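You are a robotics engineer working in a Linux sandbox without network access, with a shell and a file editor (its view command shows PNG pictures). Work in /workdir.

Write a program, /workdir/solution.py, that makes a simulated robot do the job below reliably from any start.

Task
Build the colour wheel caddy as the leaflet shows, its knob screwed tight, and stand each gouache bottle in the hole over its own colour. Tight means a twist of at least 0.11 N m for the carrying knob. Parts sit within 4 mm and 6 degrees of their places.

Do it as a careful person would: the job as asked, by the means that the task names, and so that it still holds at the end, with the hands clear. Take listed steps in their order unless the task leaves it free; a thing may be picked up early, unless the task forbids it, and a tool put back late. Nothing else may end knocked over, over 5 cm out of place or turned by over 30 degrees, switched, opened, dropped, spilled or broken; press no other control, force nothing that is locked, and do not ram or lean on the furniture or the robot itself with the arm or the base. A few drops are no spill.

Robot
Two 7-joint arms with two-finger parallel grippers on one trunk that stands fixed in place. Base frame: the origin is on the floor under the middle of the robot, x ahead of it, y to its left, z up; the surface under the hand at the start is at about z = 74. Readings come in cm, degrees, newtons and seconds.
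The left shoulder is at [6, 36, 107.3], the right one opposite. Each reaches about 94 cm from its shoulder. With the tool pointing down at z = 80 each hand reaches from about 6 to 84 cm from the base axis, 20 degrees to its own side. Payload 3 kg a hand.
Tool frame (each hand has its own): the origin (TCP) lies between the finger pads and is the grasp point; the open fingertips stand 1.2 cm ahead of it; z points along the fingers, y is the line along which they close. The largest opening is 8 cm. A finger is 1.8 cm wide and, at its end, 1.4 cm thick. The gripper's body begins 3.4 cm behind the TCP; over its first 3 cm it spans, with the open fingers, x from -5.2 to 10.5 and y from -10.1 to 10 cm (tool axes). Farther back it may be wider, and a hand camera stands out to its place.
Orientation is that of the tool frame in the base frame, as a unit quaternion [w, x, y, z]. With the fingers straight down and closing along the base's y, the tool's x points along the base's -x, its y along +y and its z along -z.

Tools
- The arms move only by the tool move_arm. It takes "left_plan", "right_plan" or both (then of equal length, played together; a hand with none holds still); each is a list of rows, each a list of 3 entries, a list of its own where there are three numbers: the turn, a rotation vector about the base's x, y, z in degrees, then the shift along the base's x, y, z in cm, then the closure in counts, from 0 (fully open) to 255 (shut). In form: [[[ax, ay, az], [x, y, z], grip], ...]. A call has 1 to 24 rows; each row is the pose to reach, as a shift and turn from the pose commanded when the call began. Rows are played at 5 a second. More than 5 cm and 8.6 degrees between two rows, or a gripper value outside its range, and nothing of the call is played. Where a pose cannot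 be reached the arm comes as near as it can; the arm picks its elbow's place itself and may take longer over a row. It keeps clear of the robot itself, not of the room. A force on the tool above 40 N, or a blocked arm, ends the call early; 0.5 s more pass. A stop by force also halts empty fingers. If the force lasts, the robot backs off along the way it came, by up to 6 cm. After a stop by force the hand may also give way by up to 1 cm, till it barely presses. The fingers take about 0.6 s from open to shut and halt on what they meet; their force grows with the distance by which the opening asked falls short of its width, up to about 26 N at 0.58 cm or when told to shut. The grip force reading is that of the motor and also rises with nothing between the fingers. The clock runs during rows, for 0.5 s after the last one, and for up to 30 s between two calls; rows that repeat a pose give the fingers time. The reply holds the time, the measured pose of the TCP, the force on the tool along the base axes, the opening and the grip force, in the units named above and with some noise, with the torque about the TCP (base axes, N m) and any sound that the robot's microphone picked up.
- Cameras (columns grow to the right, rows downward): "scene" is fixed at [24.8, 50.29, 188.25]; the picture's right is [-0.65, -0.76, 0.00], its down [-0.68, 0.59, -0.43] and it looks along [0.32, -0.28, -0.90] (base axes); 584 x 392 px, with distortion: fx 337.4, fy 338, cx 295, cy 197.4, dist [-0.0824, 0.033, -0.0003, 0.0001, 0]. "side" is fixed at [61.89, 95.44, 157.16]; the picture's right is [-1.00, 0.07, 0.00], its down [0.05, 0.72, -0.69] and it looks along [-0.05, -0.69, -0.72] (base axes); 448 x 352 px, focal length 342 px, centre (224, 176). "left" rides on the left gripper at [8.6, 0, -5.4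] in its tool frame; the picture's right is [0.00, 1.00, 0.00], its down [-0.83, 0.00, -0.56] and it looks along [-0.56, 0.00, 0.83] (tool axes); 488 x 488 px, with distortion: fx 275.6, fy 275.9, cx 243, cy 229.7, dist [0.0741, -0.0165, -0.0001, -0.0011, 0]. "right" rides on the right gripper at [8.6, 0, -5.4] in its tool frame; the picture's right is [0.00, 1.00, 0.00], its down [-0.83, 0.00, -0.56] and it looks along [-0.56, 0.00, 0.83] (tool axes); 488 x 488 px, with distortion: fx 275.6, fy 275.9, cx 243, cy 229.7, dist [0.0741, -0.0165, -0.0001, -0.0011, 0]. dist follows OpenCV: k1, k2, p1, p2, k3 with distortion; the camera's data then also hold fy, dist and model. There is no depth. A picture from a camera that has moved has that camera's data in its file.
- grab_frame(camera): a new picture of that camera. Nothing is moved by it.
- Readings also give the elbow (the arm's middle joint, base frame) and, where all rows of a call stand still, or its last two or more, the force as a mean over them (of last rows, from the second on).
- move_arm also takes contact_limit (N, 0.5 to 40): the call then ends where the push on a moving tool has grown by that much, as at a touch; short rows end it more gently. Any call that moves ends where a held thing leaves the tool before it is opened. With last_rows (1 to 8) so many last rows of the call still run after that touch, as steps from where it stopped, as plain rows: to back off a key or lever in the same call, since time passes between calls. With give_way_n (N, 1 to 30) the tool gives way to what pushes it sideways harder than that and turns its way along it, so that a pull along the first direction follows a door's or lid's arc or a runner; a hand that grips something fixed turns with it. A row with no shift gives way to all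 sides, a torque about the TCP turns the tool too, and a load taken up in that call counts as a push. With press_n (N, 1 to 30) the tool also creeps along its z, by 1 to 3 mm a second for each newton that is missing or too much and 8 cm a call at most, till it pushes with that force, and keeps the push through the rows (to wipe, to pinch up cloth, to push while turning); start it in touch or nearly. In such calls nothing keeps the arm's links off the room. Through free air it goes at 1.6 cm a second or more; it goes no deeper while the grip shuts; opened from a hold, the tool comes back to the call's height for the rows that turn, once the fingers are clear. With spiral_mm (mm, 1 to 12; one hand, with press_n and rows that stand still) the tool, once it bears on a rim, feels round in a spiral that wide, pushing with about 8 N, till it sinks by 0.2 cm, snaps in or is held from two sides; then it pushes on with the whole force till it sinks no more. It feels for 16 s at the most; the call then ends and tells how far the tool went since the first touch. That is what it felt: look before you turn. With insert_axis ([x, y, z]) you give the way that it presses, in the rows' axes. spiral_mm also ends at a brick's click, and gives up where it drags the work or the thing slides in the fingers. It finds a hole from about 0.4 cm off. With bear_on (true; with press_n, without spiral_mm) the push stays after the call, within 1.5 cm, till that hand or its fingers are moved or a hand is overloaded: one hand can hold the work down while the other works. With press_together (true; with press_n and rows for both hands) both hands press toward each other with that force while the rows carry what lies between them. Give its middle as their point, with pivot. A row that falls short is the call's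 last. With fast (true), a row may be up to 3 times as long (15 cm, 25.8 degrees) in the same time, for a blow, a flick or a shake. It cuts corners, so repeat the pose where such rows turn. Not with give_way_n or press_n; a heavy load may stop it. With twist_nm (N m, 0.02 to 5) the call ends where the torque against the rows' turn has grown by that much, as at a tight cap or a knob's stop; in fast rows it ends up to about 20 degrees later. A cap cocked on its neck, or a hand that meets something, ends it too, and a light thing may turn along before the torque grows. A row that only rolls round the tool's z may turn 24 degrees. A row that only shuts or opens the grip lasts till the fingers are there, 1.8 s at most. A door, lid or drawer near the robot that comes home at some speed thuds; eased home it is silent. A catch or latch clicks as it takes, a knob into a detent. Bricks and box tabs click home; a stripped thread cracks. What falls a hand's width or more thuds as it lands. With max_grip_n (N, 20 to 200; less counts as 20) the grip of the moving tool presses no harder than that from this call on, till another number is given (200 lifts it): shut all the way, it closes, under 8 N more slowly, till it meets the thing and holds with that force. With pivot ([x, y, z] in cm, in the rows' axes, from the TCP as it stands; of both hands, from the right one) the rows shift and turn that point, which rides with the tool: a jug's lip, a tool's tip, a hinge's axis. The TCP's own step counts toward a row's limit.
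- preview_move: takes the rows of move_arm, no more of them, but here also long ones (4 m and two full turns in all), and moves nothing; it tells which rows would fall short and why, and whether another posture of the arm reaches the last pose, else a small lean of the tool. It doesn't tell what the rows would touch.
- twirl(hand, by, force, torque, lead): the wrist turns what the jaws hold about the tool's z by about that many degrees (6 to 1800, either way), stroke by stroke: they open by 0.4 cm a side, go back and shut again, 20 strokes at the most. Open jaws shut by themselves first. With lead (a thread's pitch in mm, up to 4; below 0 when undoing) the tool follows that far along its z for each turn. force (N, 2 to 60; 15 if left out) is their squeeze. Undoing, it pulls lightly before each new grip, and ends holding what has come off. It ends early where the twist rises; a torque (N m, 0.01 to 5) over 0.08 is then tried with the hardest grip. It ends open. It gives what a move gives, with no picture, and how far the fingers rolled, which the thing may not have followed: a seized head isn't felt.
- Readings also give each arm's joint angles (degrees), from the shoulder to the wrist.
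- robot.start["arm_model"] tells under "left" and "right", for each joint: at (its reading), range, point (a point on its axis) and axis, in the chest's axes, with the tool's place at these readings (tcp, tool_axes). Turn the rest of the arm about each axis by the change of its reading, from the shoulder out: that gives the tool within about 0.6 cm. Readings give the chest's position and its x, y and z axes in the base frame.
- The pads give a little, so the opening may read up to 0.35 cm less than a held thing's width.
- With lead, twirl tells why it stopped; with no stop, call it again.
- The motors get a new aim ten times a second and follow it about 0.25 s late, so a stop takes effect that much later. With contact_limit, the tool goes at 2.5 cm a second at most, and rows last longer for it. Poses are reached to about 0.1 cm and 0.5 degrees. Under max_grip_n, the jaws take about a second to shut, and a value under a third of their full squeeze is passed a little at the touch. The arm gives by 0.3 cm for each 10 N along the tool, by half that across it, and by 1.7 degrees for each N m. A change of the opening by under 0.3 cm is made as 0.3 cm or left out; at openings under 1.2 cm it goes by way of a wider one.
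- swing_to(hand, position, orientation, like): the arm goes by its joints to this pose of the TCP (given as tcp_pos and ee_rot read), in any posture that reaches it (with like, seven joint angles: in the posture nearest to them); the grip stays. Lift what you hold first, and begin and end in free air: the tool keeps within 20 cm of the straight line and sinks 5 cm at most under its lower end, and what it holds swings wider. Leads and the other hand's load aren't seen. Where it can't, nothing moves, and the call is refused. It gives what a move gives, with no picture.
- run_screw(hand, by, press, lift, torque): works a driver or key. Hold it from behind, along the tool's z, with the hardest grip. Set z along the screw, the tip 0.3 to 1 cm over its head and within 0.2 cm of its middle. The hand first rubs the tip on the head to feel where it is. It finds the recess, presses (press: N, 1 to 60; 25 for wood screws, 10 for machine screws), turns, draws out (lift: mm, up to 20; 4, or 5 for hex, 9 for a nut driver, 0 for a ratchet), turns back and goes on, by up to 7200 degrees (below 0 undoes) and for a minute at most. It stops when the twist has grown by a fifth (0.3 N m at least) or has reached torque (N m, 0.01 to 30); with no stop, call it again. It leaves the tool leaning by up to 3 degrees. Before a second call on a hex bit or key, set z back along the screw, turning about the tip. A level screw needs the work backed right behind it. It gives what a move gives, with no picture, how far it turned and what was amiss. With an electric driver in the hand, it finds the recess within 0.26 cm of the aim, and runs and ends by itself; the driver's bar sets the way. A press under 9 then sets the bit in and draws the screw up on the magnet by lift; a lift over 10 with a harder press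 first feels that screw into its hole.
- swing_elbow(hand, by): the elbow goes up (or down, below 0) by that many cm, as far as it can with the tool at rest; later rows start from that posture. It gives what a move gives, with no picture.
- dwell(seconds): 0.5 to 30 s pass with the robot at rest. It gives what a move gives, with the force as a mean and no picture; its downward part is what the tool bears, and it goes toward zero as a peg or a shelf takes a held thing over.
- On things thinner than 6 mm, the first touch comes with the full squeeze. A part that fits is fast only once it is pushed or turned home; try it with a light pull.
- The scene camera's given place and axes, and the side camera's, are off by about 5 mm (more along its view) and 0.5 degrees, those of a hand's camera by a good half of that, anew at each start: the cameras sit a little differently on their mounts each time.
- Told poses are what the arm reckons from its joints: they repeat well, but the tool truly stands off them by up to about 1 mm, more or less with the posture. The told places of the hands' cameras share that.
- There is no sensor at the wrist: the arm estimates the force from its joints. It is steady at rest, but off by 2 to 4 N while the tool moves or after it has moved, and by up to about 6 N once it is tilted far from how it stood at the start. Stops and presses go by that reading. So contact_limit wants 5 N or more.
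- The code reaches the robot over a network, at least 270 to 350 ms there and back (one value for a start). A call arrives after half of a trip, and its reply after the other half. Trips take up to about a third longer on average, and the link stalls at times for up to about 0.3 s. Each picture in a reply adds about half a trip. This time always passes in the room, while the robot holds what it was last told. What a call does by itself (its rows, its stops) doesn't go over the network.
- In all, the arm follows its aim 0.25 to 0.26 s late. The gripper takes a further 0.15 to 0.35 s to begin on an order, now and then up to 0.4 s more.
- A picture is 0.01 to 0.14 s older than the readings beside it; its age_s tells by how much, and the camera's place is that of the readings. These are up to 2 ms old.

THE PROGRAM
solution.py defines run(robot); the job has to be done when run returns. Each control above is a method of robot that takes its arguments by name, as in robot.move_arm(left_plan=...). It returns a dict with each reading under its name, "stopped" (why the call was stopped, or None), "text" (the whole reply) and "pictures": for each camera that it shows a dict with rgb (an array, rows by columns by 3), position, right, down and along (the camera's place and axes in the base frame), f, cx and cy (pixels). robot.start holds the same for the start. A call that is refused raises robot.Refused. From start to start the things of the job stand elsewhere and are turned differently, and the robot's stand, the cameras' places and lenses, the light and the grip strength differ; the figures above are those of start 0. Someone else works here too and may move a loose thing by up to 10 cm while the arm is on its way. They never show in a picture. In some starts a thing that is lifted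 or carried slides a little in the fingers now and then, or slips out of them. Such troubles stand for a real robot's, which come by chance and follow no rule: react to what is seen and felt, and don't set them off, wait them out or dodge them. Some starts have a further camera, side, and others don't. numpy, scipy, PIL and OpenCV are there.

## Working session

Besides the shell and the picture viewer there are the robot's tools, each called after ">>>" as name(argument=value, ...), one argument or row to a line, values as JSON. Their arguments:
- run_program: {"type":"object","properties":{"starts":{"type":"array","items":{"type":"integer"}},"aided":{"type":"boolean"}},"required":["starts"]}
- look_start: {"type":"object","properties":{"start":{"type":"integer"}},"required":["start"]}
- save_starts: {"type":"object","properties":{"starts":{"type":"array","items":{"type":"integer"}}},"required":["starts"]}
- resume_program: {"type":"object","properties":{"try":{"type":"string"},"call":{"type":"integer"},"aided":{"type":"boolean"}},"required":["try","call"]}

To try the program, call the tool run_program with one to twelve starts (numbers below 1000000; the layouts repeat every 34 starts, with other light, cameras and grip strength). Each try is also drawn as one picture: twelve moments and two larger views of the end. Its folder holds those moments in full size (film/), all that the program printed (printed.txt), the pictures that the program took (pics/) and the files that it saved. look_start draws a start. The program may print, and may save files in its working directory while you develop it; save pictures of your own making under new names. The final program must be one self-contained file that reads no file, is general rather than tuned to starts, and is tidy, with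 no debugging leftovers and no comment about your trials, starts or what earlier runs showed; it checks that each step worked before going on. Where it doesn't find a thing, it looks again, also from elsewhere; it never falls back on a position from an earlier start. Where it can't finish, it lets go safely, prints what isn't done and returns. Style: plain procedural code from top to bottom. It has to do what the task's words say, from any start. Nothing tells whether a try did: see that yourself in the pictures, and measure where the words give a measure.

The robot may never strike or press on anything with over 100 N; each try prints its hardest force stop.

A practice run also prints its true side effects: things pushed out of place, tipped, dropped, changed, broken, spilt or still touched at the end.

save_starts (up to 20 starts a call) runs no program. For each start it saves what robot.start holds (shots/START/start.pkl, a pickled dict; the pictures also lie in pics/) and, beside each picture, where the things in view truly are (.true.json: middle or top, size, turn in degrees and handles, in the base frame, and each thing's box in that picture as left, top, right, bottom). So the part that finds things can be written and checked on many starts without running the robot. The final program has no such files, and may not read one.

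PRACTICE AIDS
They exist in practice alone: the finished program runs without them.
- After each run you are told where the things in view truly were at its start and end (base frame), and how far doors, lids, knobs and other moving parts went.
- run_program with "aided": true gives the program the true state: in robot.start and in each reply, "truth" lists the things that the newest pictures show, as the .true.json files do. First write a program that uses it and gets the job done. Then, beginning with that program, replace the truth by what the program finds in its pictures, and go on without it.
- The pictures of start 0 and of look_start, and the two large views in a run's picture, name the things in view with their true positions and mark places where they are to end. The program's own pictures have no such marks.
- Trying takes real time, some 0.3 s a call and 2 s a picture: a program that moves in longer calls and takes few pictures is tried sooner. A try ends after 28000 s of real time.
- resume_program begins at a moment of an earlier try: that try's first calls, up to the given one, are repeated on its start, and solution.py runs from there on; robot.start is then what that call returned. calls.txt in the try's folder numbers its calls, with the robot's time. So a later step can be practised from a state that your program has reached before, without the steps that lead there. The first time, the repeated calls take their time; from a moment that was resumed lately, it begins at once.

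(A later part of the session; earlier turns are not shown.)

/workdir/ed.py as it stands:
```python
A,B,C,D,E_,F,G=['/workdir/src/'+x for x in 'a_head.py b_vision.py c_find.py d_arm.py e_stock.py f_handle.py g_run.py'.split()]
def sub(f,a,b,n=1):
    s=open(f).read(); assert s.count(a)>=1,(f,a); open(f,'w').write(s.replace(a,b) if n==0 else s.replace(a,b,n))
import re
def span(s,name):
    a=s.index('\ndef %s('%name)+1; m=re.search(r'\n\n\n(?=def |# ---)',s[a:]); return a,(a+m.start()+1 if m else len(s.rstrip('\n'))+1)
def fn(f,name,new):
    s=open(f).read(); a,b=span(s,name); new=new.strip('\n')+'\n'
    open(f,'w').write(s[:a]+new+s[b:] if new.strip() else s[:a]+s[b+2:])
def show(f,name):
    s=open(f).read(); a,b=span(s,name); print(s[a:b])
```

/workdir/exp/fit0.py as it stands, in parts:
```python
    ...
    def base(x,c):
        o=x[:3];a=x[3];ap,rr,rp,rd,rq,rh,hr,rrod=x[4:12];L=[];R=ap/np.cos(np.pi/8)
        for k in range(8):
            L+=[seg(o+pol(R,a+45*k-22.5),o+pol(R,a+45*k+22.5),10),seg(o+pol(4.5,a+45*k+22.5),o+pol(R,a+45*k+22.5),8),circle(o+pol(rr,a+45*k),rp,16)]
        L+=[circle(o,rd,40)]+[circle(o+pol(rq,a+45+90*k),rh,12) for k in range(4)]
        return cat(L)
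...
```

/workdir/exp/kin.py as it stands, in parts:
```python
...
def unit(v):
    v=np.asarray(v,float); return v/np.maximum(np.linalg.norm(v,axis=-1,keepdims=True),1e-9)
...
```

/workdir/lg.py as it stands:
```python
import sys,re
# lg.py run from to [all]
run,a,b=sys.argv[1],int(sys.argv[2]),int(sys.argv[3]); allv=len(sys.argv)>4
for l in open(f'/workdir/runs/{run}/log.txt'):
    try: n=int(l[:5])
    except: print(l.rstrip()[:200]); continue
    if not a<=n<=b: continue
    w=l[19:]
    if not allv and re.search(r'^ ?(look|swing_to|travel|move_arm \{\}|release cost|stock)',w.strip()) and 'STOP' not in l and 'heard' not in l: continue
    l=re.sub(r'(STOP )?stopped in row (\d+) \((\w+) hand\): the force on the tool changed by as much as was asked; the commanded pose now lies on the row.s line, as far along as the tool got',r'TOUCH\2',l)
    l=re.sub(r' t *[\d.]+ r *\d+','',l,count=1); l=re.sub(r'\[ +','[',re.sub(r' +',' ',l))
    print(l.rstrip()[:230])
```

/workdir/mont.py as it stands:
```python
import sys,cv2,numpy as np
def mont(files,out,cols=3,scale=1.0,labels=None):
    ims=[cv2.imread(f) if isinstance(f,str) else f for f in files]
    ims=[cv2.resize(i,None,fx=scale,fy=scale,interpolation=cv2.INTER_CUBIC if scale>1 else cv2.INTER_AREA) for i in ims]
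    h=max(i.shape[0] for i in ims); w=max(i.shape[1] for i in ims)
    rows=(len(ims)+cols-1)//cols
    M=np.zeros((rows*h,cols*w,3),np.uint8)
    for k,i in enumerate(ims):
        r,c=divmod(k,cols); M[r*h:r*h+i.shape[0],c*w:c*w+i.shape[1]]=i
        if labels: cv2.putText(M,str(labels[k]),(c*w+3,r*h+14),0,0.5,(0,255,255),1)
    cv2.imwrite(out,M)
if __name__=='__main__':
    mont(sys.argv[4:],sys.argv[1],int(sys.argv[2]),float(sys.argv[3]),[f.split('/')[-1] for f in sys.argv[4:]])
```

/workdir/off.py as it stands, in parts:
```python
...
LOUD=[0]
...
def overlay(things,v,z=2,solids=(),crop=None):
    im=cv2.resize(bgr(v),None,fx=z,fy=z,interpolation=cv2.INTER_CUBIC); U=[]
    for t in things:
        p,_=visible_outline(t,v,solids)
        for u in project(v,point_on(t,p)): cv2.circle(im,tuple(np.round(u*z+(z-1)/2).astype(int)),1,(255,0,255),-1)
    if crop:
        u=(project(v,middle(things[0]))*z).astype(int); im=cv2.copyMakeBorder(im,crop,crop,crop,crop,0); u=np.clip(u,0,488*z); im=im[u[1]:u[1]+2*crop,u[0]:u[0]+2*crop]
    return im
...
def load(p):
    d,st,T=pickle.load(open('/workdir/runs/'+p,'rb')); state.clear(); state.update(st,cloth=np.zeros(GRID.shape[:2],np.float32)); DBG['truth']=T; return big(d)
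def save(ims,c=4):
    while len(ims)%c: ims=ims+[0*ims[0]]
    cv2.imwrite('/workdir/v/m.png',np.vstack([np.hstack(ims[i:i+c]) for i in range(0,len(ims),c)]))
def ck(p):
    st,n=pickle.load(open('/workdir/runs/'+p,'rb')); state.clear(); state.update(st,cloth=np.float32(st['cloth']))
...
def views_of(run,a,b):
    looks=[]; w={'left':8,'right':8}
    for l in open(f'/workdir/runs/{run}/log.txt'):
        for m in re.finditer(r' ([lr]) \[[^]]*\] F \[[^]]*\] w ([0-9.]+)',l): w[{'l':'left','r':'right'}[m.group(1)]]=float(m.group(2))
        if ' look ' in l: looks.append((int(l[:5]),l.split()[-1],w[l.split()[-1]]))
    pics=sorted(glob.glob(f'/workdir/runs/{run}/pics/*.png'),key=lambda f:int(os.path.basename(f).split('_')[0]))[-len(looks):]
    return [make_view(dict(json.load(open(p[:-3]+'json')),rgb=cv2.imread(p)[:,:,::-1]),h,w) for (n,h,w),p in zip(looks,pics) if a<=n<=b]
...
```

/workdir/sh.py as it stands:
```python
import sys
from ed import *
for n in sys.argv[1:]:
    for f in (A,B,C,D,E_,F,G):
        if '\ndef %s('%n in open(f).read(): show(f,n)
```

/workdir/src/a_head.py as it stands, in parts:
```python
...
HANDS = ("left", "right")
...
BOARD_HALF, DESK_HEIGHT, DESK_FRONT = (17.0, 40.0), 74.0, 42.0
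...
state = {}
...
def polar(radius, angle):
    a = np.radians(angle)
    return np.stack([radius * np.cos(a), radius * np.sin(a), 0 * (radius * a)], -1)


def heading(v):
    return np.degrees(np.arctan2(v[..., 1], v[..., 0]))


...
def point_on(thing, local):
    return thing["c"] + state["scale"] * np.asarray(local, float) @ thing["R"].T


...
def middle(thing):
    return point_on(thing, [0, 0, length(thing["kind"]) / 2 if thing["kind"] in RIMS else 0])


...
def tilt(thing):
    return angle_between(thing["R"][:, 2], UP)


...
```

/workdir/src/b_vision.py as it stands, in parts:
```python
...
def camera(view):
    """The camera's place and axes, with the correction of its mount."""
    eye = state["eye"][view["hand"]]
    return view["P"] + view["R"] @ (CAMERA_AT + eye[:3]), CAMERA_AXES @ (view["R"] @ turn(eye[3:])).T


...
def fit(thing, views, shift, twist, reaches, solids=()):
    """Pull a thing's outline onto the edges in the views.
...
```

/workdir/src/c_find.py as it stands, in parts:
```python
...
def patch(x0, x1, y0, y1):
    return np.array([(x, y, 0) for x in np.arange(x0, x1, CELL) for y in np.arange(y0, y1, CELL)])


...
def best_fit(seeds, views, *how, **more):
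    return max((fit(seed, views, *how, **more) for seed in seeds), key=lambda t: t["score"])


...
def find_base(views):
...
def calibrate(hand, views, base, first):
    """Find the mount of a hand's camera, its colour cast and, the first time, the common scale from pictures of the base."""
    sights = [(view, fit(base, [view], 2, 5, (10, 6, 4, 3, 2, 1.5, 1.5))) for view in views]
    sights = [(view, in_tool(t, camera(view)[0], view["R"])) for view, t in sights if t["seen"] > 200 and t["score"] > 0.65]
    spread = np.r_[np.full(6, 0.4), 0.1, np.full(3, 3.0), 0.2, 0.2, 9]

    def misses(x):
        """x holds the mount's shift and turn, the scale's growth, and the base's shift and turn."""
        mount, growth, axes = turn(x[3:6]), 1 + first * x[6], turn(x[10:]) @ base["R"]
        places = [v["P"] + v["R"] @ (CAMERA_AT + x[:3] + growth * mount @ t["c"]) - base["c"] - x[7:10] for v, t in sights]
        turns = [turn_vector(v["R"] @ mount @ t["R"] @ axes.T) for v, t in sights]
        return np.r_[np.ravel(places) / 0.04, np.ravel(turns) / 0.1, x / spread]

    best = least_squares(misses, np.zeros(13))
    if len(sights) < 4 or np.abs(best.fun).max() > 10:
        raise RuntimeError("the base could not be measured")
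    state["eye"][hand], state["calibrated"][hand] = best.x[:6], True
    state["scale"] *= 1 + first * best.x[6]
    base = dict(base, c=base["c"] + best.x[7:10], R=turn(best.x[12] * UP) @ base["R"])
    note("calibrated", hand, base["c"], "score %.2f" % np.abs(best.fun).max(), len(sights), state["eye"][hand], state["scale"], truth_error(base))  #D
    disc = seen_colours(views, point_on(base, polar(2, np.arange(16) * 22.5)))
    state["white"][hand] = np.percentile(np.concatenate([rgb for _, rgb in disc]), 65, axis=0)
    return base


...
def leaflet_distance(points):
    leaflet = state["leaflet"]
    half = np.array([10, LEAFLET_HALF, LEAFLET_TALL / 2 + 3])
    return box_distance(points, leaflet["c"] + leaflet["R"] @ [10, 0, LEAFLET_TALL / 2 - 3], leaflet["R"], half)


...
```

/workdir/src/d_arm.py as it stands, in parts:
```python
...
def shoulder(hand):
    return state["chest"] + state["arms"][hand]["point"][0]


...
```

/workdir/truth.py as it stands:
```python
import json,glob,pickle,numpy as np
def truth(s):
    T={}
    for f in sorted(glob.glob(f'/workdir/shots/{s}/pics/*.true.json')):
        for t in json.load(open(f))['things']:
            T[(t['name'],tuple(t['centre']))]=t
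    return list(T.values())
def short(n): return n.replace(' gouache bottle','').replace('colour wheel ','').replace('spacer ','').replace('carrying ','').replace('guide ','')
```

```bash
cd /workdir; cat > t61.py <<'E'
from off import *
ck('041_start222/c_0029.pkl')
V=views_of('041_start222',0,29); base=state['base']; print(base['c'],heading(base['R'][:,0]),base['score'],len(V))
own=[v for v in V if v['hand']=='left']; ims=[]
for v in own:
    t=fit(base,[v],2,5,(10,6,4,3,2,1.5,1.5)); print(camera(v)[0],t['c'],'%.1f %.1f'%(tilt(t),heading(t['R'][:,0])),t['seen'],'%.2f'%t['score'])
    ims.append(overlay([t],v,1))
save(ims,3)
E
python3 t61.py; grep -h calibrated runs/03[0-8]*/log.txt runs/041*/log.txt | awk '{for(i=1;i<=NF;i++) if($i=="score") print $(i+1), $(i+2)}' | sort -n | tail -8
```

```text
[74.5  10.04 75.35] 159.8097685605251 0.526661366092044 13
[ 38.51  42.01 109.89] [74.74  9.77 75.65] 0.8 159.7 18 0.99
[ 58.54  42.04 109.86] [74.45  9.56 75.49] 0.4 159.7 135 0.95
[ 58.48  18.07 109.89] [74.44 10.12 75.61] 0.4 159.8 291 0.97
[ 40.55   9.98 109.83] [74.86 10.31 75.61] 0.3 159.8 289 0.96
[ 83.52  10.02 100.06] [74.49  9.78 75.51] 2.2 159.3 294 0.21
[ 74.61  34.71 100.05] [74.52 10.23 75.98] 3.2 162.1 292 0.27
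[ 70.09  17.76 100.03] [74.47  9.48 75.96] 0.4 159.8 287 0.97
[ 53.25  22.42 100.01] [74.57  9.99 75.81] 3.8 158.5 292 0.38
[ 70.11   2.3  100.03] [74.38  9.96 76.05] 3.1 160.4 292 0.24
2.30 7
2.39 6
2.43 6
2.85 7
2.99 8
3.17 7
3.29 6
3.51 7
```

View /workdir/v/m.png

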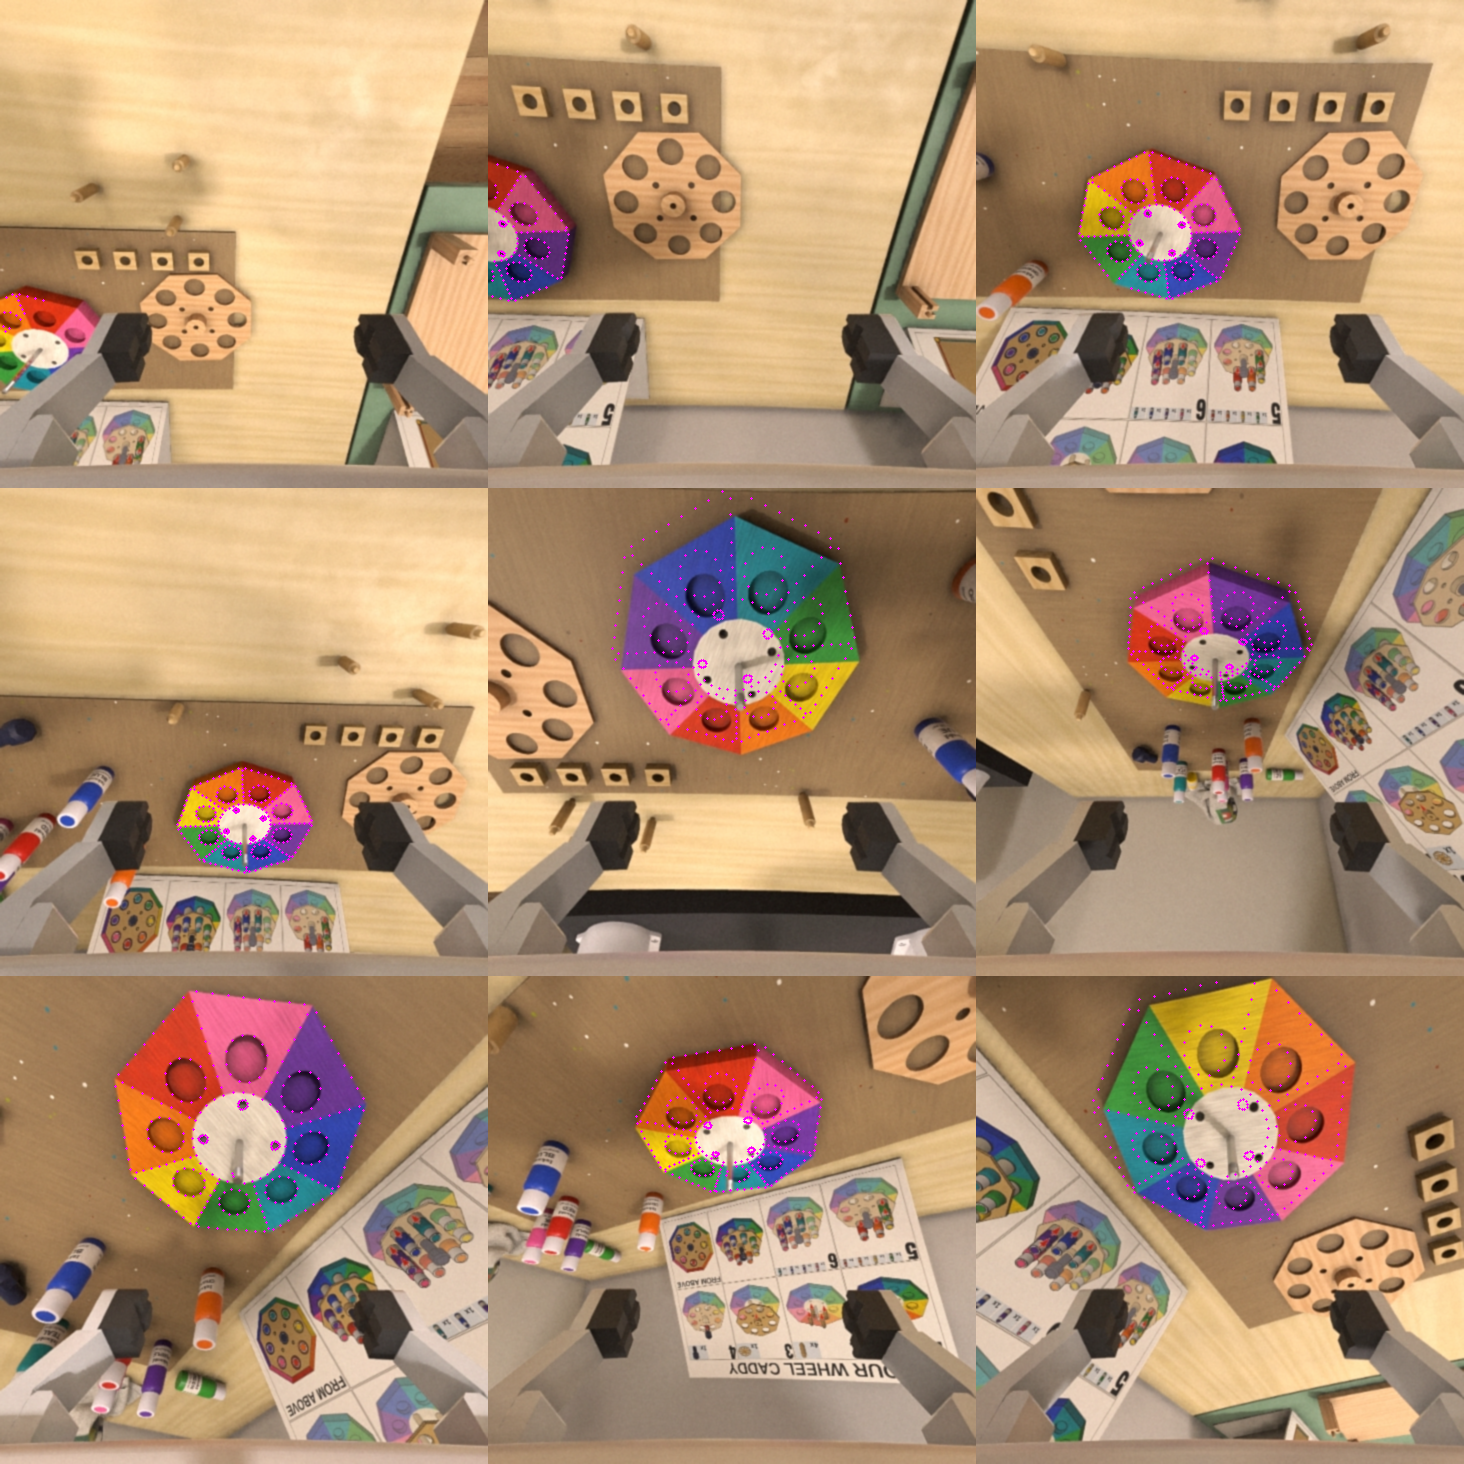

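```bash
cd /workdir; python3 sh.py best_fit; cat > t62.py <<'E'
from off import *
rng=np.random.default_rng(0)
def A_(base,v): return fit(base,[v],2,5,(10,6,4,3,2,1.5,1.5))
def B_(base,v): return fit(base,[v],2,5,(24,18,14,10,6,4,3,2,1.5,1.5))
def C_(base,v):
    seeds=[dict(base,c=base["c"]+s) for s in 1.2*patch(-1,1.1,-1,1.1,1)@camera(v)[1]] if 0 else [dict(base,c=base["c"]+s@camera(v)[1]) for s in polar(np.array([0]+[1.5]*6),np.arange(7)*60.0)]
    return best_fit(seeds,[v],2,5,(14,10,8,6,4,3,2,1.5,1.5))
for run in ['041_start222','041_start216','041_start220']:
    ck(run+'/c_0000.pkl'); state.update(base=None, leaflet=None, loose=[], tints={}, desk=DESK_HEIGHT, scale=0.97, eye={h: np.zeros(6) for h in HANDS},calibrated={h: False for h in HANDS}, white={h: np.array([215.0, 195, 170]) for h in HANDS})
    V=views_of(run,0,29); base=find_base(V[:8]); own=V[8:13]
    for f in (A_,B_,C_):
        t0=time.time(); out=[]
        for d in (0,1,1.5,2,2.5):
            rng=np.random.default_rng(1)
            out.append(np.mean([f(dict(base,c=base['c']+d*unit(rng.normal(size=3))),v)['score']>0.65 for v in own for _ in range(1 if d==0 else 3)]))
        print(run,f.__name__,np.array(out),'%.0f s'%(time.time()-t0))
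E
python3 t62.py; grep -h calibrated runs/03[0-8]*/log.txt runs/041*/log.txt | sed -E 's/.*score [0-9.]+ ([0-9]+) .*/\1/' | sort | uniq -c
```

```text
def best_fit(seeds, views, *how, **more):
    return max((fit(seed, views, *how, **more) for seed in seeds), key=lambda t: t["score"])

041_start222 A_ [0.2  0.2  0.13 0.07 0.07] 1 s
041_start222 B_ [1.   0.93 0.67 0.6  0.27] 2 s
041_start222 C_ [1.   1.   0.93 0.73 0.67] 12 s
041_start216 A_ [1.   0.4  0.13 0.07 0.  ] 1 s
041_start216 B_ [1.   1.   0.87 0.67 0.27] 2 s
041_start216 C_ [1.   1.   1.   0.8  0.67] 12 s
041_start220 A_ [1.   0.53 0.2  0.07 0.  ] 1 s
041_start220 B_ [1.   1.   0.87 0.67 0.33] 2 s
041_start220 C_ [1.   1.   1.   0.93 0.73] 11 s
      1   29 t  45.4 r  44 calibrated left [65.79 22.52 75.97] score 0.95 [ 0.04 -0.    0.17 -0.    0.05  0.17] 0.9979932614423539 TRUE[colour e[-0.01  0.02 -0.03] tilt 0.0/0]
      1   29 t  45.5 r  43 calibrated left [64.28  1.76 76.77] score 0.97 [ 0.41  0.12 -0.41 -0.23  0.03  0.18] 1.0042603707820341 TRUE[colour e[-0.02 -0.04 -0.02] tilt 0.0/0]
      1   29 t  45.5 r  45 calibrated left [73.67  9.83 76.91] score 0.92 [-0.31  0.01  0.17 -0.16 -0.34 -0.07] 0.9470581328614691 TRUE[colour e[-0.03  0.03  0.07] tilt 0.0/0]
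      1   29 t  46.0 r  45 calibrated left [72.52  5.01 76.71] score 0.97 [-0.08 -0.09  0.31  0.01 -0.03 -0.05] 0.9977996572867636 TRUE[colour e[ 0.02  0.01 -0.  ] tilt 0.0/0]
      1   29 t  46.6 r  40 calibrated left [72.49  4.93 76.68] score 0.91 [ 0.14  0.03  0.17 -0.18  0.24  0.08] 0.9986496703962288 TRUE[colour e[-0.01 -0.07 -0.02] tilt 0.0/0]
      1   29 t  46.6 r  44 calibrated left [64.56  4.53 76.86] score 0.79 [-0.13 -0.18  0.38 -0.47 -0.26  0.39] 0.9277360749121408 TRUE[colour e[-0.14 -0.17  0.18] tilt 0.0/0]
      1   29 t  47.0 r  43 calibrated left [62.04 21.96 76.81] score 0.94 [-0.33  0.15  0.18  0.18 -0.13 -0.1 ] 0.999707501063857 TRUE[colour e[-0.06  0.06  0.01] tilt 0.0/0]
      1   29 t  47.0 r  46 calibrated left [66.9   5.95 77.29] score 0.97 [ 0.28  0.02 -0.34 -0.06 -0.23  0.12] 0.9944966199920339 TRUE[colour e[ 0.   -0.05  0.07] tilt 0.0/0]
      1   29 t  47.2 r  44 calibrated left [70.34 18.28 76.41] score 0.95 [-0.36 -0.34  0.42 -0.28 -0.18  0.12] 0.9322448364194665 TRUE[colour e[ 0.04 -0.02  0.03] tilt 0.0/0]
      1   29 t  47.4 r  44 calibrated left [65.45 -4.9  76.59] score 0.96 [ 0.12 -0.04  0.06 -0.45  0.15 -0.1 ] 0.9850238557845131 TRUE[colour e[0.05 0.   0.05] tilt 0.0/0]
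      1   29 t  47.4 r  44 calibrated left [71.23 -0.23 76.72] score 0.95 [-0.67 -0.11  0.52  0.36 -0.14  0.07] 0.9415502735807185 TRUE[colour e[ 0.03 -0.03  0.07] tilt 0.0/0]
      1   29 t  47.4 r  48 calibrated left [64.28  1.78 76.77] score 0.96 [-0.08  0.26  0.23  0.33 -0.44  0.3 ] 1.0021920057671307 TRUE[colour e[-0.02 -0.02 -0.03] tilt 0.0/0]
      1   29 t  47.6 r  48 calibrated left [62.1  21.97 76.76] score 0.96 [ 0.03  0.27  0.33 -0.23  0.34  0.04] 0.9991094978322491 TRUE[colour e[ 0.    0.07 -0.04] tilt 0.0/0]
      1   29 t  47.9 r  43 calibrated left [68.35  6.31 77.46] score 0.85 [ 0.5   0.05 -0.75 -0.31 -0.29  0.36] 0.9592223102331171 TRUE[colour e[-0.15  0.01  0.16] tilt 0.0/0]
      1   29 t  47.9 r  44 calibrated left [64.62 -1.66 77.28] score 0.95 [ 0.14  0.04 -0.54  0.09 -0.19 -0.3 ] 0.9932705253569694 TRUE[colour e[0.02 0.04 0.06] tilt 0.0/0]
      1   29 t  48.0 r  46 calibrated left [67.28  0.2  77.31] score 0.89 [ 0.26  0.05 -0.12  0.16 -0.17 -0.34] 0.9661603323240844 TRUE[colour e[-0.12 -0.1  -0.07] tilt 0.0/0]
      1   29 t  48.1 r  40 calibrated left [68.92  5.4  77.27] score 0.91 [ 0.51 -0.19 -0.51 -0.43 -0.39 -0.02] 1.0034794956871333 TRUE[colour e[-0.08  0.   -0.12] tilt 0.0/0]
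      1   29 t  48.1 r  44 calibrated left [65.9  22.58 75.92] score 0.95 [ 0.19 -0.29 -0.18 -0.01 -0.03 -0.24] 0.9957717749320006 TRUE[colour e[ 0.1   0.08 -0.09] tilt 0.0/0]
      1   29 t  48.1 r  44 calibrated left [67.33  3.78 77.66] score 0.95 [-0.19  0.07  0.15  0.25 -0.2  -0.07] 0.9781631500172716 TRUE[colour e[ 0.03  0.08 -0.1 ] tilt 0.0/0]
      1   29 t  48.1 r  49 calibrated left [71.14 -0.25 76.57] score 0.93 [ 0.45 -0.12 -0.28  0.26  0.07 -0.28] 0.9417934938753496 TRUE[colour e[-0.06  0.05 -0.08] tilt 0.0/0]
      1   29 t  48.5 r  45 calibrated left [70.66 14.68 77.56] score 0.94 [-0.24  0.3   0.13 -0.11 -0.1  -0.32] 0.9492591133162848 TRUE[colour e[ 0.06 -0.02  0.02] tilt 0.0/0]
      1   29 t  48.6 r  46 calibrated left [65.51 -4.43 75.85] score 0.93 [-0.37 -0.22  0.41 -0.23  0.13  0.09] 0.964011565074008 TRUE[colour e[ 0.01 -0.03 -0.04] tilt 0.0/0]
      1   29 t  48.7 r  47 calibrated left [64.65  4.73 76.64] score 0.96 [ 0.43 -0.14 -0.42 -0.01 -0.14  0.21] 0.92882644700925 TRUE[colour e[-0.05  0.03 -0.04] tilt 0.0/0]
      1   29 t  48.7 r  52 calibrated left [62.67 -6.13 75.95] score 0.97 [ 0.49 -0.16 -0.46 -0.35  0.1   0.04] 0.9728882189566784 TRUE[colour e[-0.03 -0.03 -0.02] tilt 0.0/0]
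      1   29 t  48.9 r  46 calibrated left [65.45 -4.89 76.54] score 0.96 [ 0.11  0.01  0.16 -0.39  0.15 -0.03] 0.9834002943061474 TRUE[colour e[ 0.05  0.01 -0.  ] tilt 0.0/0]
      1   29 t  49.4 r  47 calibrated left [70.66 14.68 77.44] score 0.89 [ 0.19  0.04 -0.31 -0.16 -0.38  0.1 ] 0.9503704778617931 TRUE[colour e[ 0.06  0.08 -0.09] tilt 0.0/0]
      1   29 t  49.5 r  44 calibrated left [79.61  9.78 77.16] score 0.95 [ 0.21  0.3  -0.2  -0.07  0.27 -0.01] 0.9361351377190336 TRUE[colour e[ 0.01 -0.02 -0.01] tilt 0.0/0]
      1   29 t  49.8 r  44 calibrated left [71.21 -6.81 75.82] score 0.92 [ 0.24  0.1  -0.45 -0.   -0.12  0.08] 0.9612654141209553 TRUE[colour e[ 0.01 -0.01  0.02] tilt 0.0/0]
      1   29 t  49.9 r  48 calibrated left [64.92 12.67 76.67] score 0.96 [-0.31 -0.09  0.35 -0.21  0.01 -0.12] 0.985188081287875 TRUE[colour e[0.02 0.07 0.03] tilt 0.0/0]
      1   29 t  50.0 r  46 calibrated left [77.07 -2.65 75.77] score 0.97 [-0.45  0.15  0.19 -0.05 -0.09  0.03] 0.9350931704202566 TRUE[colour e[-0.03 -0.05 -0.  ] tilt 0.0/0]
      1   29 t  50.5 r  45 calibrated left [68.49  6.32 77.31] score 0.94 [-0.25 -0.17  0.1   0.04 -0.23  0.  ] 0.9652311481482202 TRUE[colour e[-0.01  0.02  0.02] tilt 0.0/0]
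      1   29 t  50.6 r  47 calibrated left [66.82 13.92 77.45] score 0.95 [-0.01 -0.17  0.67 -0.12 -0.06 -0.15] 0.9960554586425406 TRUE[colour e[0.02 0.02 0.03] tilt 0.0/0]
      1   29 t  50.7 r  48 calibrated left [65.41 -4.86 76.58] score 0.95 [ 0.75  0.07 -0.72 -0.25 -0.   -0.21] 0.9860530873254604 TRUE[colour e[0.01 0.04 0.04] tilt 0.0/0]
      1   29 t  51.5 r  47 calibrated left [74.93  2.01 76.33] score 0.90 [ 0.05 -0.06  0.17 -0.04  0.05 -0.15] 0.9497391624792599 TRUE[colour e[-0.07  0.01  0.  ] tilt 0.0/0]
      1   29 t  51.7 r  50 calibrated left [69.01  5.45 77.29] score 0.95 [ 0.4  -0.22 -0.26  0.35 -0.15 -0.  ] 1.0020270674338243 TRUE[colour e[ 0.01  0.05 -0.11] tilt 0.0/0]
      1   29 t  54.0 r  50 calibrated left [64.27  9.93 76.71] score 0.96 [-0.25  0.04  0.08 -0.07 -0.1  -0.28] 0.9830831822127626 TRUE[colour e[-0.03  0.03  0.07] tilt 0.0/0]
      1   40 t  64.0 r  60 calibrated right [64.31  1.73 76.84] score 0.95 [ 0.44  0.13 -0.04 -0.1   0.14 -0.03] 1.0042603707820341 TRUE[colour e[ 0.01 -0.07  0.05] tilt 0.0/0]
      1   40 t  66.3 r  61 calibrated right [64.65  4.68 76.67] score 0.95 [-0.29 -0.18  0.14  0.   -0.17  0.32] 0.9277360749121408 TRUE[colour e[-0.05 -0.02 -0.01] tilt 0.0/0]
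      1   40 t  66.3 r  62 calibrated right [65.82 22.47 76.03] score 0.94 [-0.24 -0.25 -0.39  0.47  0.01  0.06] 0.9979932614423539 TRUE[colour e[ 0.02 -0.03  0.02] tilt 0.0/0]
      1   40 t  66.3 r  65 calibrated right [73.61  9.93 76.92] score 0.94 [-0.29  0.29  0.15 -0.    0.23  0.09] 0.9470581328614691 TRUE[colour e[-0.09  0.13  0.08] tilt 0.0/0]
      1   40 t  66.3 r  68 calibrated right [64.3   1.84 76.82] score 0.96 [-0.25  0.11  0.76 -0.19 -0.01  0.01] 1.0021920057671307 TRUE[colour e[0.   0.04 0.02] tilt 0.0/0]
      1   40 t  66.5 r  62 calibrated right [70.36 18.3  76.4 ] score 0.86 [ 0.23 -0.01 -0.17 -0.2   0.13 -0.23] 0.9322448364194665 TRUE[colour e[ 0.06 -0.    0.03] tilt 0.0/0]
      1   40 t  66.6 r  63 calibrated right [66.91  5.93 77.23] score 0.93 [ 0.4   0.17 -0.58 -0.39 -0.34 -0.12] 0.9944966199920339 TRUE[colour e[ 0.01 -0.07  0.01] tilt 0.0/0]
      1   40 t  66.7 r  63 calibrated right [72.54  4.89 76.7 ] score 0.96 [ 0.09 -0.21  0.38  0.14 -0.18  0.28] 0.9977996572867636 TRUE[colour e[ 0.04 -0.11 -0.01] tilt 0.0/0]
      1   40 t  67.5 r  62 calibrated right [65.47 -4.9  76.54] score 0.96 [-0.4   0.17  0.44 -0.03 -0.3   0.04] 0.9850238557845131 TRUE[colour e[ 0.07  0.   -0.  ] tilt 0.0/0]
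      1   40 t  67.5 r  62 calibrated right [71.2  -0.28 76.65] score 0.95 [-0.47  0.01  0.22 -0.04  0.04  0.26] 0.9415502735807185 TRUE[colour e[-0.   -0.08 -0.01] tilt 0.0/0]
      1   40 t  67.6 r  61 calibrated right [64.59 -1.67 77.24] score 0.93 [-0.48 -0.3  -0.15 -0.27  0.24  0.06] 0.9932705253569694 TRUE[colour e[-0.01  0.03  0.02] tilt 0.0/0]
      1   40 t  67.7 r  64 calibrated right [67.37  0.29 77.35] score 0.96 [-0.17  0.2   0.32 -0.16 -0.31 -0.35] 0.9661603323240844 TRUE[colour e[-0.03 -0.01 -0.04] tilt 0.0/0]
      1   40 t  67.8 r  61 calibrated right [68.47  6.36 77.31] score 0.93 [ 0.4  -0.12 -0.16  0.16  0.06 -0.21] 0.9592223102331171 TRUE[colour e[-0.03  0.06  0.01] tilt 0.0/0]
      1   40 t  68.1 r  60 calibrated right [72.55  4.9  76.62] score 0.94 [ 0.01  0.23  0.09  0.19 -0.16  0.13] 0.9986496703962288 TRUE[colour e[ 0.05 -0.1  -0.09] tilt 0.0/0]
      1   40 t  68.1 r  62 calibrated right [62.09 21.94 76.81] score 0.94 [ 0.12  0.11 -0.38  0.1  -0.27  0.11] 0.999707501063857 TRUE[colour e[-0.01  0.04  0.01] tilt 0.0/0]
      1   40 t  68.1 r  66 calibrated right [64.66  4.76 76.61] score 0.90 [-0.14  0.22 -0.19 -0.05 -0.07  0.15] 0.92882644700925 TRUE[colour e[-0.04  0.06 -0.07] tilt 0.0/0]
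      1   40 t  68.2 r  64 calibrated right [65.92 22.51 75.86] score 0.95 [ 0.1   0.06  0.56 -0.18 -0.01 -0.01] 0.9957717749320006 TRUE[colour e[ 0.12  0.01 -0.15] tilt 0.0/0]
      1   40 t  68.3 r  67 calibrated right [71.14 -0.27 76.65] score 0.96 [ 0.    0.08  0.28 -0.16 -0.06  0.27] 0.9417934938753496 TRUE[colour e[-0.06  0.03  0.  ] tilt 0.0/0]
      1   40 t  68.5 r  62 calibrated right [67.31  3.74 77.67] score 0.90 [ 0.09  0.1   0.29  0.25 -0.13 -0.11] 0.9781631500172716 TRUE[colour e[ 0.01  0.04 -0.09] tilt 0.0/0]
      1   40 t  68.8 r  63 calibrated right [65.47 -4.91 76.56] score 0.96 [-0.43  0.14  0.42 -0.05 -0.26  0.01] 0.9834002943061474 TRUE[colour e[ 0.07 -0.01  0.02] tilt 0.0/0]
      1   40 t  68.9 r  67 calibrated right [62.11 21.94 76.81] score 0.95 [-0.11  0.3   0.29  0.25 -0.14  0.01] 0.9991094978322491 TRUE[colour e[0.01 0.04 0.  ] tilt 0.0/0]
      1   40 t  69.0 r  65 calibrated right [65.47 -4.44 75.79] score 0.96 [ 0.02  0.07  0.14 -0.17 -0.26  0.13] 0.964011565074008 TRUE[colour e[-0.03 -0.04 -0.1 ] tilt 0.0/0]
      1   40 t  69.0 r  71 calibrated right [62.69 -6.16 75.94] score 0.96 [-0.15  0.   -0.07 -0.09  0.32 -0.04] 0.9728882189566784 TRUE[colour e[-0.01 -0.06 -0.03] tilt 0.0/0]
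      1   40 t  69.6 r  60 calibrated right [68.96  5.42 77.32] score 0.96 [-0.31  0.12 -0.15  0.04 -0.06 -0.12] 1.0034794956871333 TRUE[colour e[-0.04  0.02 -0.07] tilt 0.0/0]
      1   40 t  70.0 r  65 calibrated right [70.62 14.66 77.38] score 0.89 [-0.1  -0.    0.31 -0.2   0.11  0.06] 0.9492591133162848 TRUE[colour e[ 0.02 -0.04 -0.15] tilt 0.0/0]
      1   40 t  70.1 r  62 calibrated right [71.23 -6.8  75.88] score 0.95 [-0.44  0.18  0.42 -0.11  0.06  0.2 ] 0.9612654141209553 TRUE[colour e[0.03 0.   0.08] tilt 0.0/0]
      1   40 t  70.4 r  66 calibrated right [70.65 14.66 77.53] score 0.92 [ 0.32 -0.13 -0.51  0.01 -0.07  0.17] 0.9503704778617931 TRUE[colour e[ 0.05  0.06 -0.  ] tilt 0.0/0]
      1   40 t  70.6 r  68 calibrated right [64.89 12.67 76.56] score 0.92 [ 0.08  0.16  0.09 -0.06  0.03 -0.17] 0.985188081287875 TRUE[colour e[-0.01  0.07 -0.08] tilt 0.0/0]
      1   40 t  71.3 r  64 calibrated right [68.44  6.34 77.31] score 0.95 [ 0.02  0.15  0.26 -0.1   0.01 -0.29] 0.9652311481482202 TRUE[colour e[-0.06  0.04  0.02] tilt 0.0/0]
      1   40 t  71.5 r  67 calibrated right [66.77 13.87 77.46] score 0.94 [-0.09 -0.11  0.59 -0.32 -0.12  0.3 ] 0.9960554586425406 TRUE[colour e[-0.03 -0.03  0.05] tilt 0.0/0]
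      1   40 t  72.1 r  69 calibrated right [65.51 -4.9  76.39] score 0.87 [0.15 0.01 0.39 0.21 0.1  0.14] 0.9860530873254604 TRUE[colour e[ 0.11 -0.   -0.15] tilt 0.0/0]
      1   40 t  72.9 r  66 calibrated right [77.08 -2.66 75.79] score 0.97 [ 0.13 -0.09  0.23 -0.1  -0.13 -0.03] 0.9350931704202566 TRUE[colour e[-0.02 -0.06  0.02] tilt 0.0/0]
      1   40 t  74.2 r  66 calibrated right [74.95  1.99 76.25] score 0.90 [-0.08 -0.05 -0.21 -0.05 -0.14 -0.07] 0.9497391624792599 TRUE[colour e[-0.05 -0.01 -0.08] tilt 0.0/0]
      1   40 t  74.3 r  70 calibrated right [68.99  5.43 77.35] score 0.95 [-0.51  0.13  0.37 -0.36  0.22  0.54] 1.0020270674338243 TRUE[colour e[-0.01  0.03 -0.05] tilt 0.0/0]
      1   40 t  74.5 r  65 calibrated right [79.7   9.72 77.12] score 0.94 [-0.32 -0.2   0.59 -0.14  0.02 -0.24] 0.9361351377190336 TRUE[colour e[ 0.1  -0.08 -0.04] tilt 0.0/0]
      1   40 t  75.3 r  69 calibrated right [64.34  9.89 76.63] score 0.96 [-0.03  0.07  0.22 -0.33 -0.2   0.08] 0.9830831822127626 TRUE[colour e[ 0.04 -0.01 -0.01] tilt 0.0/0]
      5 5
     32 6
     37 7
      8 8
```

```bash
cd /workdir; python3 - <<'E'
from ed import *
sub(C,'''    sights = [(view, fit(base, [view], 2, 5, (10, 6, 4, 3, 2, 1.5, 1.5))) for view in views]
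''','''    seeds = [base] + [dict(base, c=base["c"] + shift) for shift in polar(1.8, np.arange(6) * 60.0)]
    sights = [(view, best_fit(seeds, [view], 2, 5, (20, 14, 10, 6, 4, 3, 2, 1.5, 1.5))) for view in views]
''')
E
cat > t62.py <<'E'
from off import *
LOUD[0]=1
for run in ['041_start222']:
    ck(run+'/c_0000.pkl'); 
    for d in (0,1,1.5,2,2.5):
        state.update(base=None, leaflet=None, loose=[], tints={}, desk=DESK_HEIGHT, scale=0.97, eye={h: np.zeros(6) for h in HANDS},calibrated={h: False for h in HANDS}, white={h: np.array([215.0, 195, 170]) for h in HANDS})
        V=views_of(run,0,29); base=find_base(V[:8]); own=[v for v in V if v['hand']=='left']
        try: calibrate('left',own,dict(base,c=base['c']+d*unit(np.random.normal(size=3))),True)
        except RuntimeError as e: print(d,e)
E
python3 t62.py; python3 lg.py 041_start217 440 650 | grep -v -E "stock|follow|seated|move_arm| base | plate " | cut -c1-200 | head -50; ls runs/041_start217/*.pkl | tail -15
```

```text
calibrated left [73.75  9.83 76.85] score 1.68 7 [ 0.57 -0.37 -0.33  0.17 -0.24  0.03] 0.9491884739057178 
calibrated left [73.75  9.83 76.86] score 1.83 7 [ 0.57 -0.36 -0.34  0.17 -0.25  0.03] 0.9496514192566617 
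calibrated left [73.75  9.83 76.86] score 1.38 7 [ 0.55 -0.36 -0.32  0.17 -0.23  0.03] 0.9483278837183499 
calibrated left [73.75  9.83 76.86] score 1.43 7 [ 0.56 -0.37 -0.32  0.17 -0.24  0.03] 0.9488080492390277 
calibrated left [73.77  9.84 76.88] score 1.35 5 [ 0.54 -0.36 -0.35  0.16 -0.22  0.02] 0.9489578506999841 
 444 CHECKPOINT ['yellow']
 444 PLAN bottle red [64.98 -38.87 78.76] tilt 0 right ((9.0, 10, 0, 1.8), (45)) cost 1.3 red [69.28 -4.41 75.14] 0.0
 451 at grip [0.01 0.02 -0.02] 0.67 TRUE[red e[0.04 -0. 0.06] tilt 0.0/0] tcp err [-0.06 0.01 -0.09]
 456 hold bottle same 0.98 TRUE[red e[0.05 -0.04 0.07] tilt 0.4/0]
 458 swing_to {'hand': 'right'} r [69.02, -27.97, 95.93] F [1.4, 5.9, 2.8] w 0.0 STOP stopped (right hand): the held thing left the tool; the commanded pose is now the measured one {'heard': 'thud'}
 458 MISHAP the bottle has slipped out of the fingers at call 458
 458 CHECKPOINT ['yellow']
 473 CHECKPOINT ['yellow']
 473 PLAN bottle green [71.99 -39.4 78.76] tilt 0 right ((9.0, -10, 0, 1.8), (0)) cost 1.5 green [57.08 -2.8 75.09] 0.0
 479 at grip [0.01 -0. 0.01] 0.60 TRUE[green e[-0.03 -0.05 0.13] tilt 0.0/0] tcp err [0.01 0.05 0.03]
 484 hold bottle same 0.98 TRUE[green e[0.04 -0.05 0.18] tilt 0.0/0]
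 488 hold bottle same 0.97 TRUE[green e[-0.02 -0.08 0.13] tilt 0.5/0]
 491 hold bottle same 0.99 TRUE[green e[0. -0.07 0.13] tilt 0.0/0]
 497 feel [0. 0. 0.] at [-0.05 0.08 -0.02] tool [-0.03 0.09] [1.2, -1.5, 1.0]
 503 CHECKPOINT ['green']
 503 PLAN bottle orange [78.33 -21.3 78.92] tilt 0 right ((9.0, 10, 0, 1.8), (30)) cost 1.4 orange [66.17 -0.39 75.12] 0.0
 510 at grip [0. -0.01 0. ] 0.69 TRUE[orange e[-0.06 -0.01 0.17] tilt 0.0/0] tcp err [-0.04 -0.01 0.07]
 514 MISHAP the bottle has slipped out of the fingers at call 514
 514 CHECKPOINT ['green']
 529 CHECKPOINT ['green']
 535 PLAN bottle red [63.63 -36.79 75.35] tilt 90 right ((5.9, 90, 0.48, 2.0), (180)) cost 8.7 None [35.1 0. 74.75] 90.0
 542 at grip [0.08 0.1 -0.06] 0.64 TRUE[red e[-0.01 -0.04 0.23] tilt 90.1/90] tcp err [0.01 -0.04 -0.08]
 547 hold bottle same 0.97 TRUE[red e[-0.03 -0.06 0.24] tilt 90.5/90]
 551 hold bottle same 0.93 TRUE[red e[0.08 0.01 0.32] tilt 89.9/89]
 553 hold bottle same 0.98 TRUE[red e[0.11 0.02 0.25] tilt 90.4/90]
 556 touch down [-0.02 0.01 0.23]
 560 CHECKPOINT ['green']
 568 PLAN bottle red [39.89 -0.01 74.75] tilt 90 right ((5.9, 75, 0.48, 2.0), (180)) cost 7.6 None [38. -6. 73.2] 0.0
 575 at grip [0.01 -0.01 0.19] 0.64 TRUE[red e[0.07 0.02 0.14] tilt 89.9/90] tcp err [-0. -0.04 -0. ]
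 580 hold bottle same 0.90 TRUE[red e[0.17 0.01 -0.03] tilt 89.8/90]
 584 hold bottle same 0.81 TRUE[red e[0.01 -0.04 0.18] tilt 0.4/0]
 586 hold bottle same 0.99 TRUE[red e[0.02 -0.04 0.06] tilt 0.4/1]
 589 touch down [0.02 -0. 0.11]
 593 CHECKPOINT ['green']
 593 PLAN bottle red [38.19 -5.72 78.16] tilt 0 right ((9.0, 20, 0, 1.8), (45)) cost 1.1 red [69.25 -4.37 75.09] 0.0
 601 at grip [-0.02 -0.01 0.05] 0.68 TRUE[red e[0.06 0.06 0.01] tilt 0.0/0] tcp err [0.03 0.05 0.05]
 606 hold bottle same 0.98 TRUE[red e[0.14 0.07 0.04] tilt 0.0/0]
 610 hold bottle same 0.98 TRUE[red e[0.03 0.01 -0.01] tilt 0.2/0]
 613 hold bottle same 0.98 TRUE[red e[0.03 0. -0.03] tilt 0.2/0]
 619 feel [0. 0. 0.] at [-0.01 0.04 -0.17] tool [0.03 0.03] [0.9, 0.0, 0.7]
 625 CHECKPOINT ['red']
 632 MISHAP there is no way to bring the bottle to its place at call 632
 632 CHECKPOINT ['red']
 646 CHECKPOINT ['red']
 646 MISHAP there is no way to bring the bottle to its place at call 646
 646 CHECKPOINT ['red']
runs/041_start217/d_inspect_0291.pkl
runs/041_start217/d_inspect_0324.pkl
runs/041_start217/d_inspect_0535.pkl
runs/041_start217/d_inspect_0568.pkl
runs/041_start217/d_inspect_0632.pkl
runs/041_start217/d_recover_0473.pkl
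runs/041_start217/d_recover_0529.pkl
runs/041_start217/d_recover_0646.pkl
runs/041_start217/d_recover_0660.pkl
runs/041_start217/d_recover_0674.pkl
runs/041_start217/d_recover_0688.pkl
runs/041_start217/d_recover_0702.pkl
runs/041_start217/d_recover_0716.pkl
runs/041_start217/d_recover_0730.pkl
runs/041_start217/d_survey_0084.pkl
```

```bash
cd /workdir; cat > t63.py <<'E'
from off import *
V,th=load('041_start217/d_inspect_0632.pkl')
ck('041_start217/c_0646.pkl')
for t in state['loose']: print(t['kind'],t.get('paint'),middle(t),tilt(t).round(),heading(t['R'][:,2]).round(),{k:t.get(k) for k in ('inspected','covered','moves','rolls')})
print('base',state['base']['c'],'board',state['board']['c'],heading(state['board']['R'][:,0]),'leaflet',state['leaflet']['c'],state['desk'],shoulder('right'),shoulder('left'))
t=[t for t in state['loose'] if t.get('paint')=='orange'][0]
print(leaflet_distance(point_on(t,np.arange(0,11,2.5)[:,None]*UP)))
save([overlay([t],v,1) for v in V],3)
E
python3 t63.py; python3 lg.py 041_start217 510 514 all | cut -c1-200
```

```text
bottle blue [ 63.56 -23.44  78.8 ] 0.0 0.0 {'inspected': None, 'covered': None, 'moves': None, 'rolls': None}
bottle pink [ 62.29 -46.73  78.86] 0.0 0.0 {'inspected': None, 'covered': None, 'moves': None, 'rolls': None}
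bottle purple [ 78.46 -45.29  78.79] 0.0 0.0 {'inspected': None, 'covered': None, 'moves': None, 'rolls': None}
bottle teal [ 85.46 -39.07  74.75] 90.0 -6.0 {'inspected': None, 'covered': None, 'moves': None, 'rolls': None}
bottle orange [ 82.7  -15.34  74.75] 90.0 85.0 {'inspected': True, 'covered': np.False_, 'moves': None, 'rolls': None}
base [62.84 -6.1  75.96] board [64.4 -8.5 73.8] -3.1760587671408183 leaflet [84.86 -8.63 73.2 ] 73.20244574996462 [  6.   -36.01 107.29] [  6.    35.99 107.29]
[2.12 2.12 2.11 2.11 2.11]
 510 look right
 510 at grip [0. -0.01 0. ] 0.69 TRUE[orange e[-0.06 -0.01 0.17] tilt 0.0/0] tcp err [-0.04 -0.01 0.07]
 511 move_arm {} r [78.32, -21.42, 82.81] F [1.38, 0.78, 2.88] w 2.38
 512 look right
 513 move_arm {} r [78.29, -21.43, 84.8] F [1.6, 0.0, 1.0] w 2.38
 514 move_arm {} r [78.36, -21.45, 88.78] F [0.1, -0.3, 1.1] w 0.0 STOP stopped in row 2 (right hand): the held thing left the tool; the commanded pose is now the measured one
 514 MISHAP the bottle has slipped out of the fingers at call 514
 514 CHECKPOINT ['green']
```

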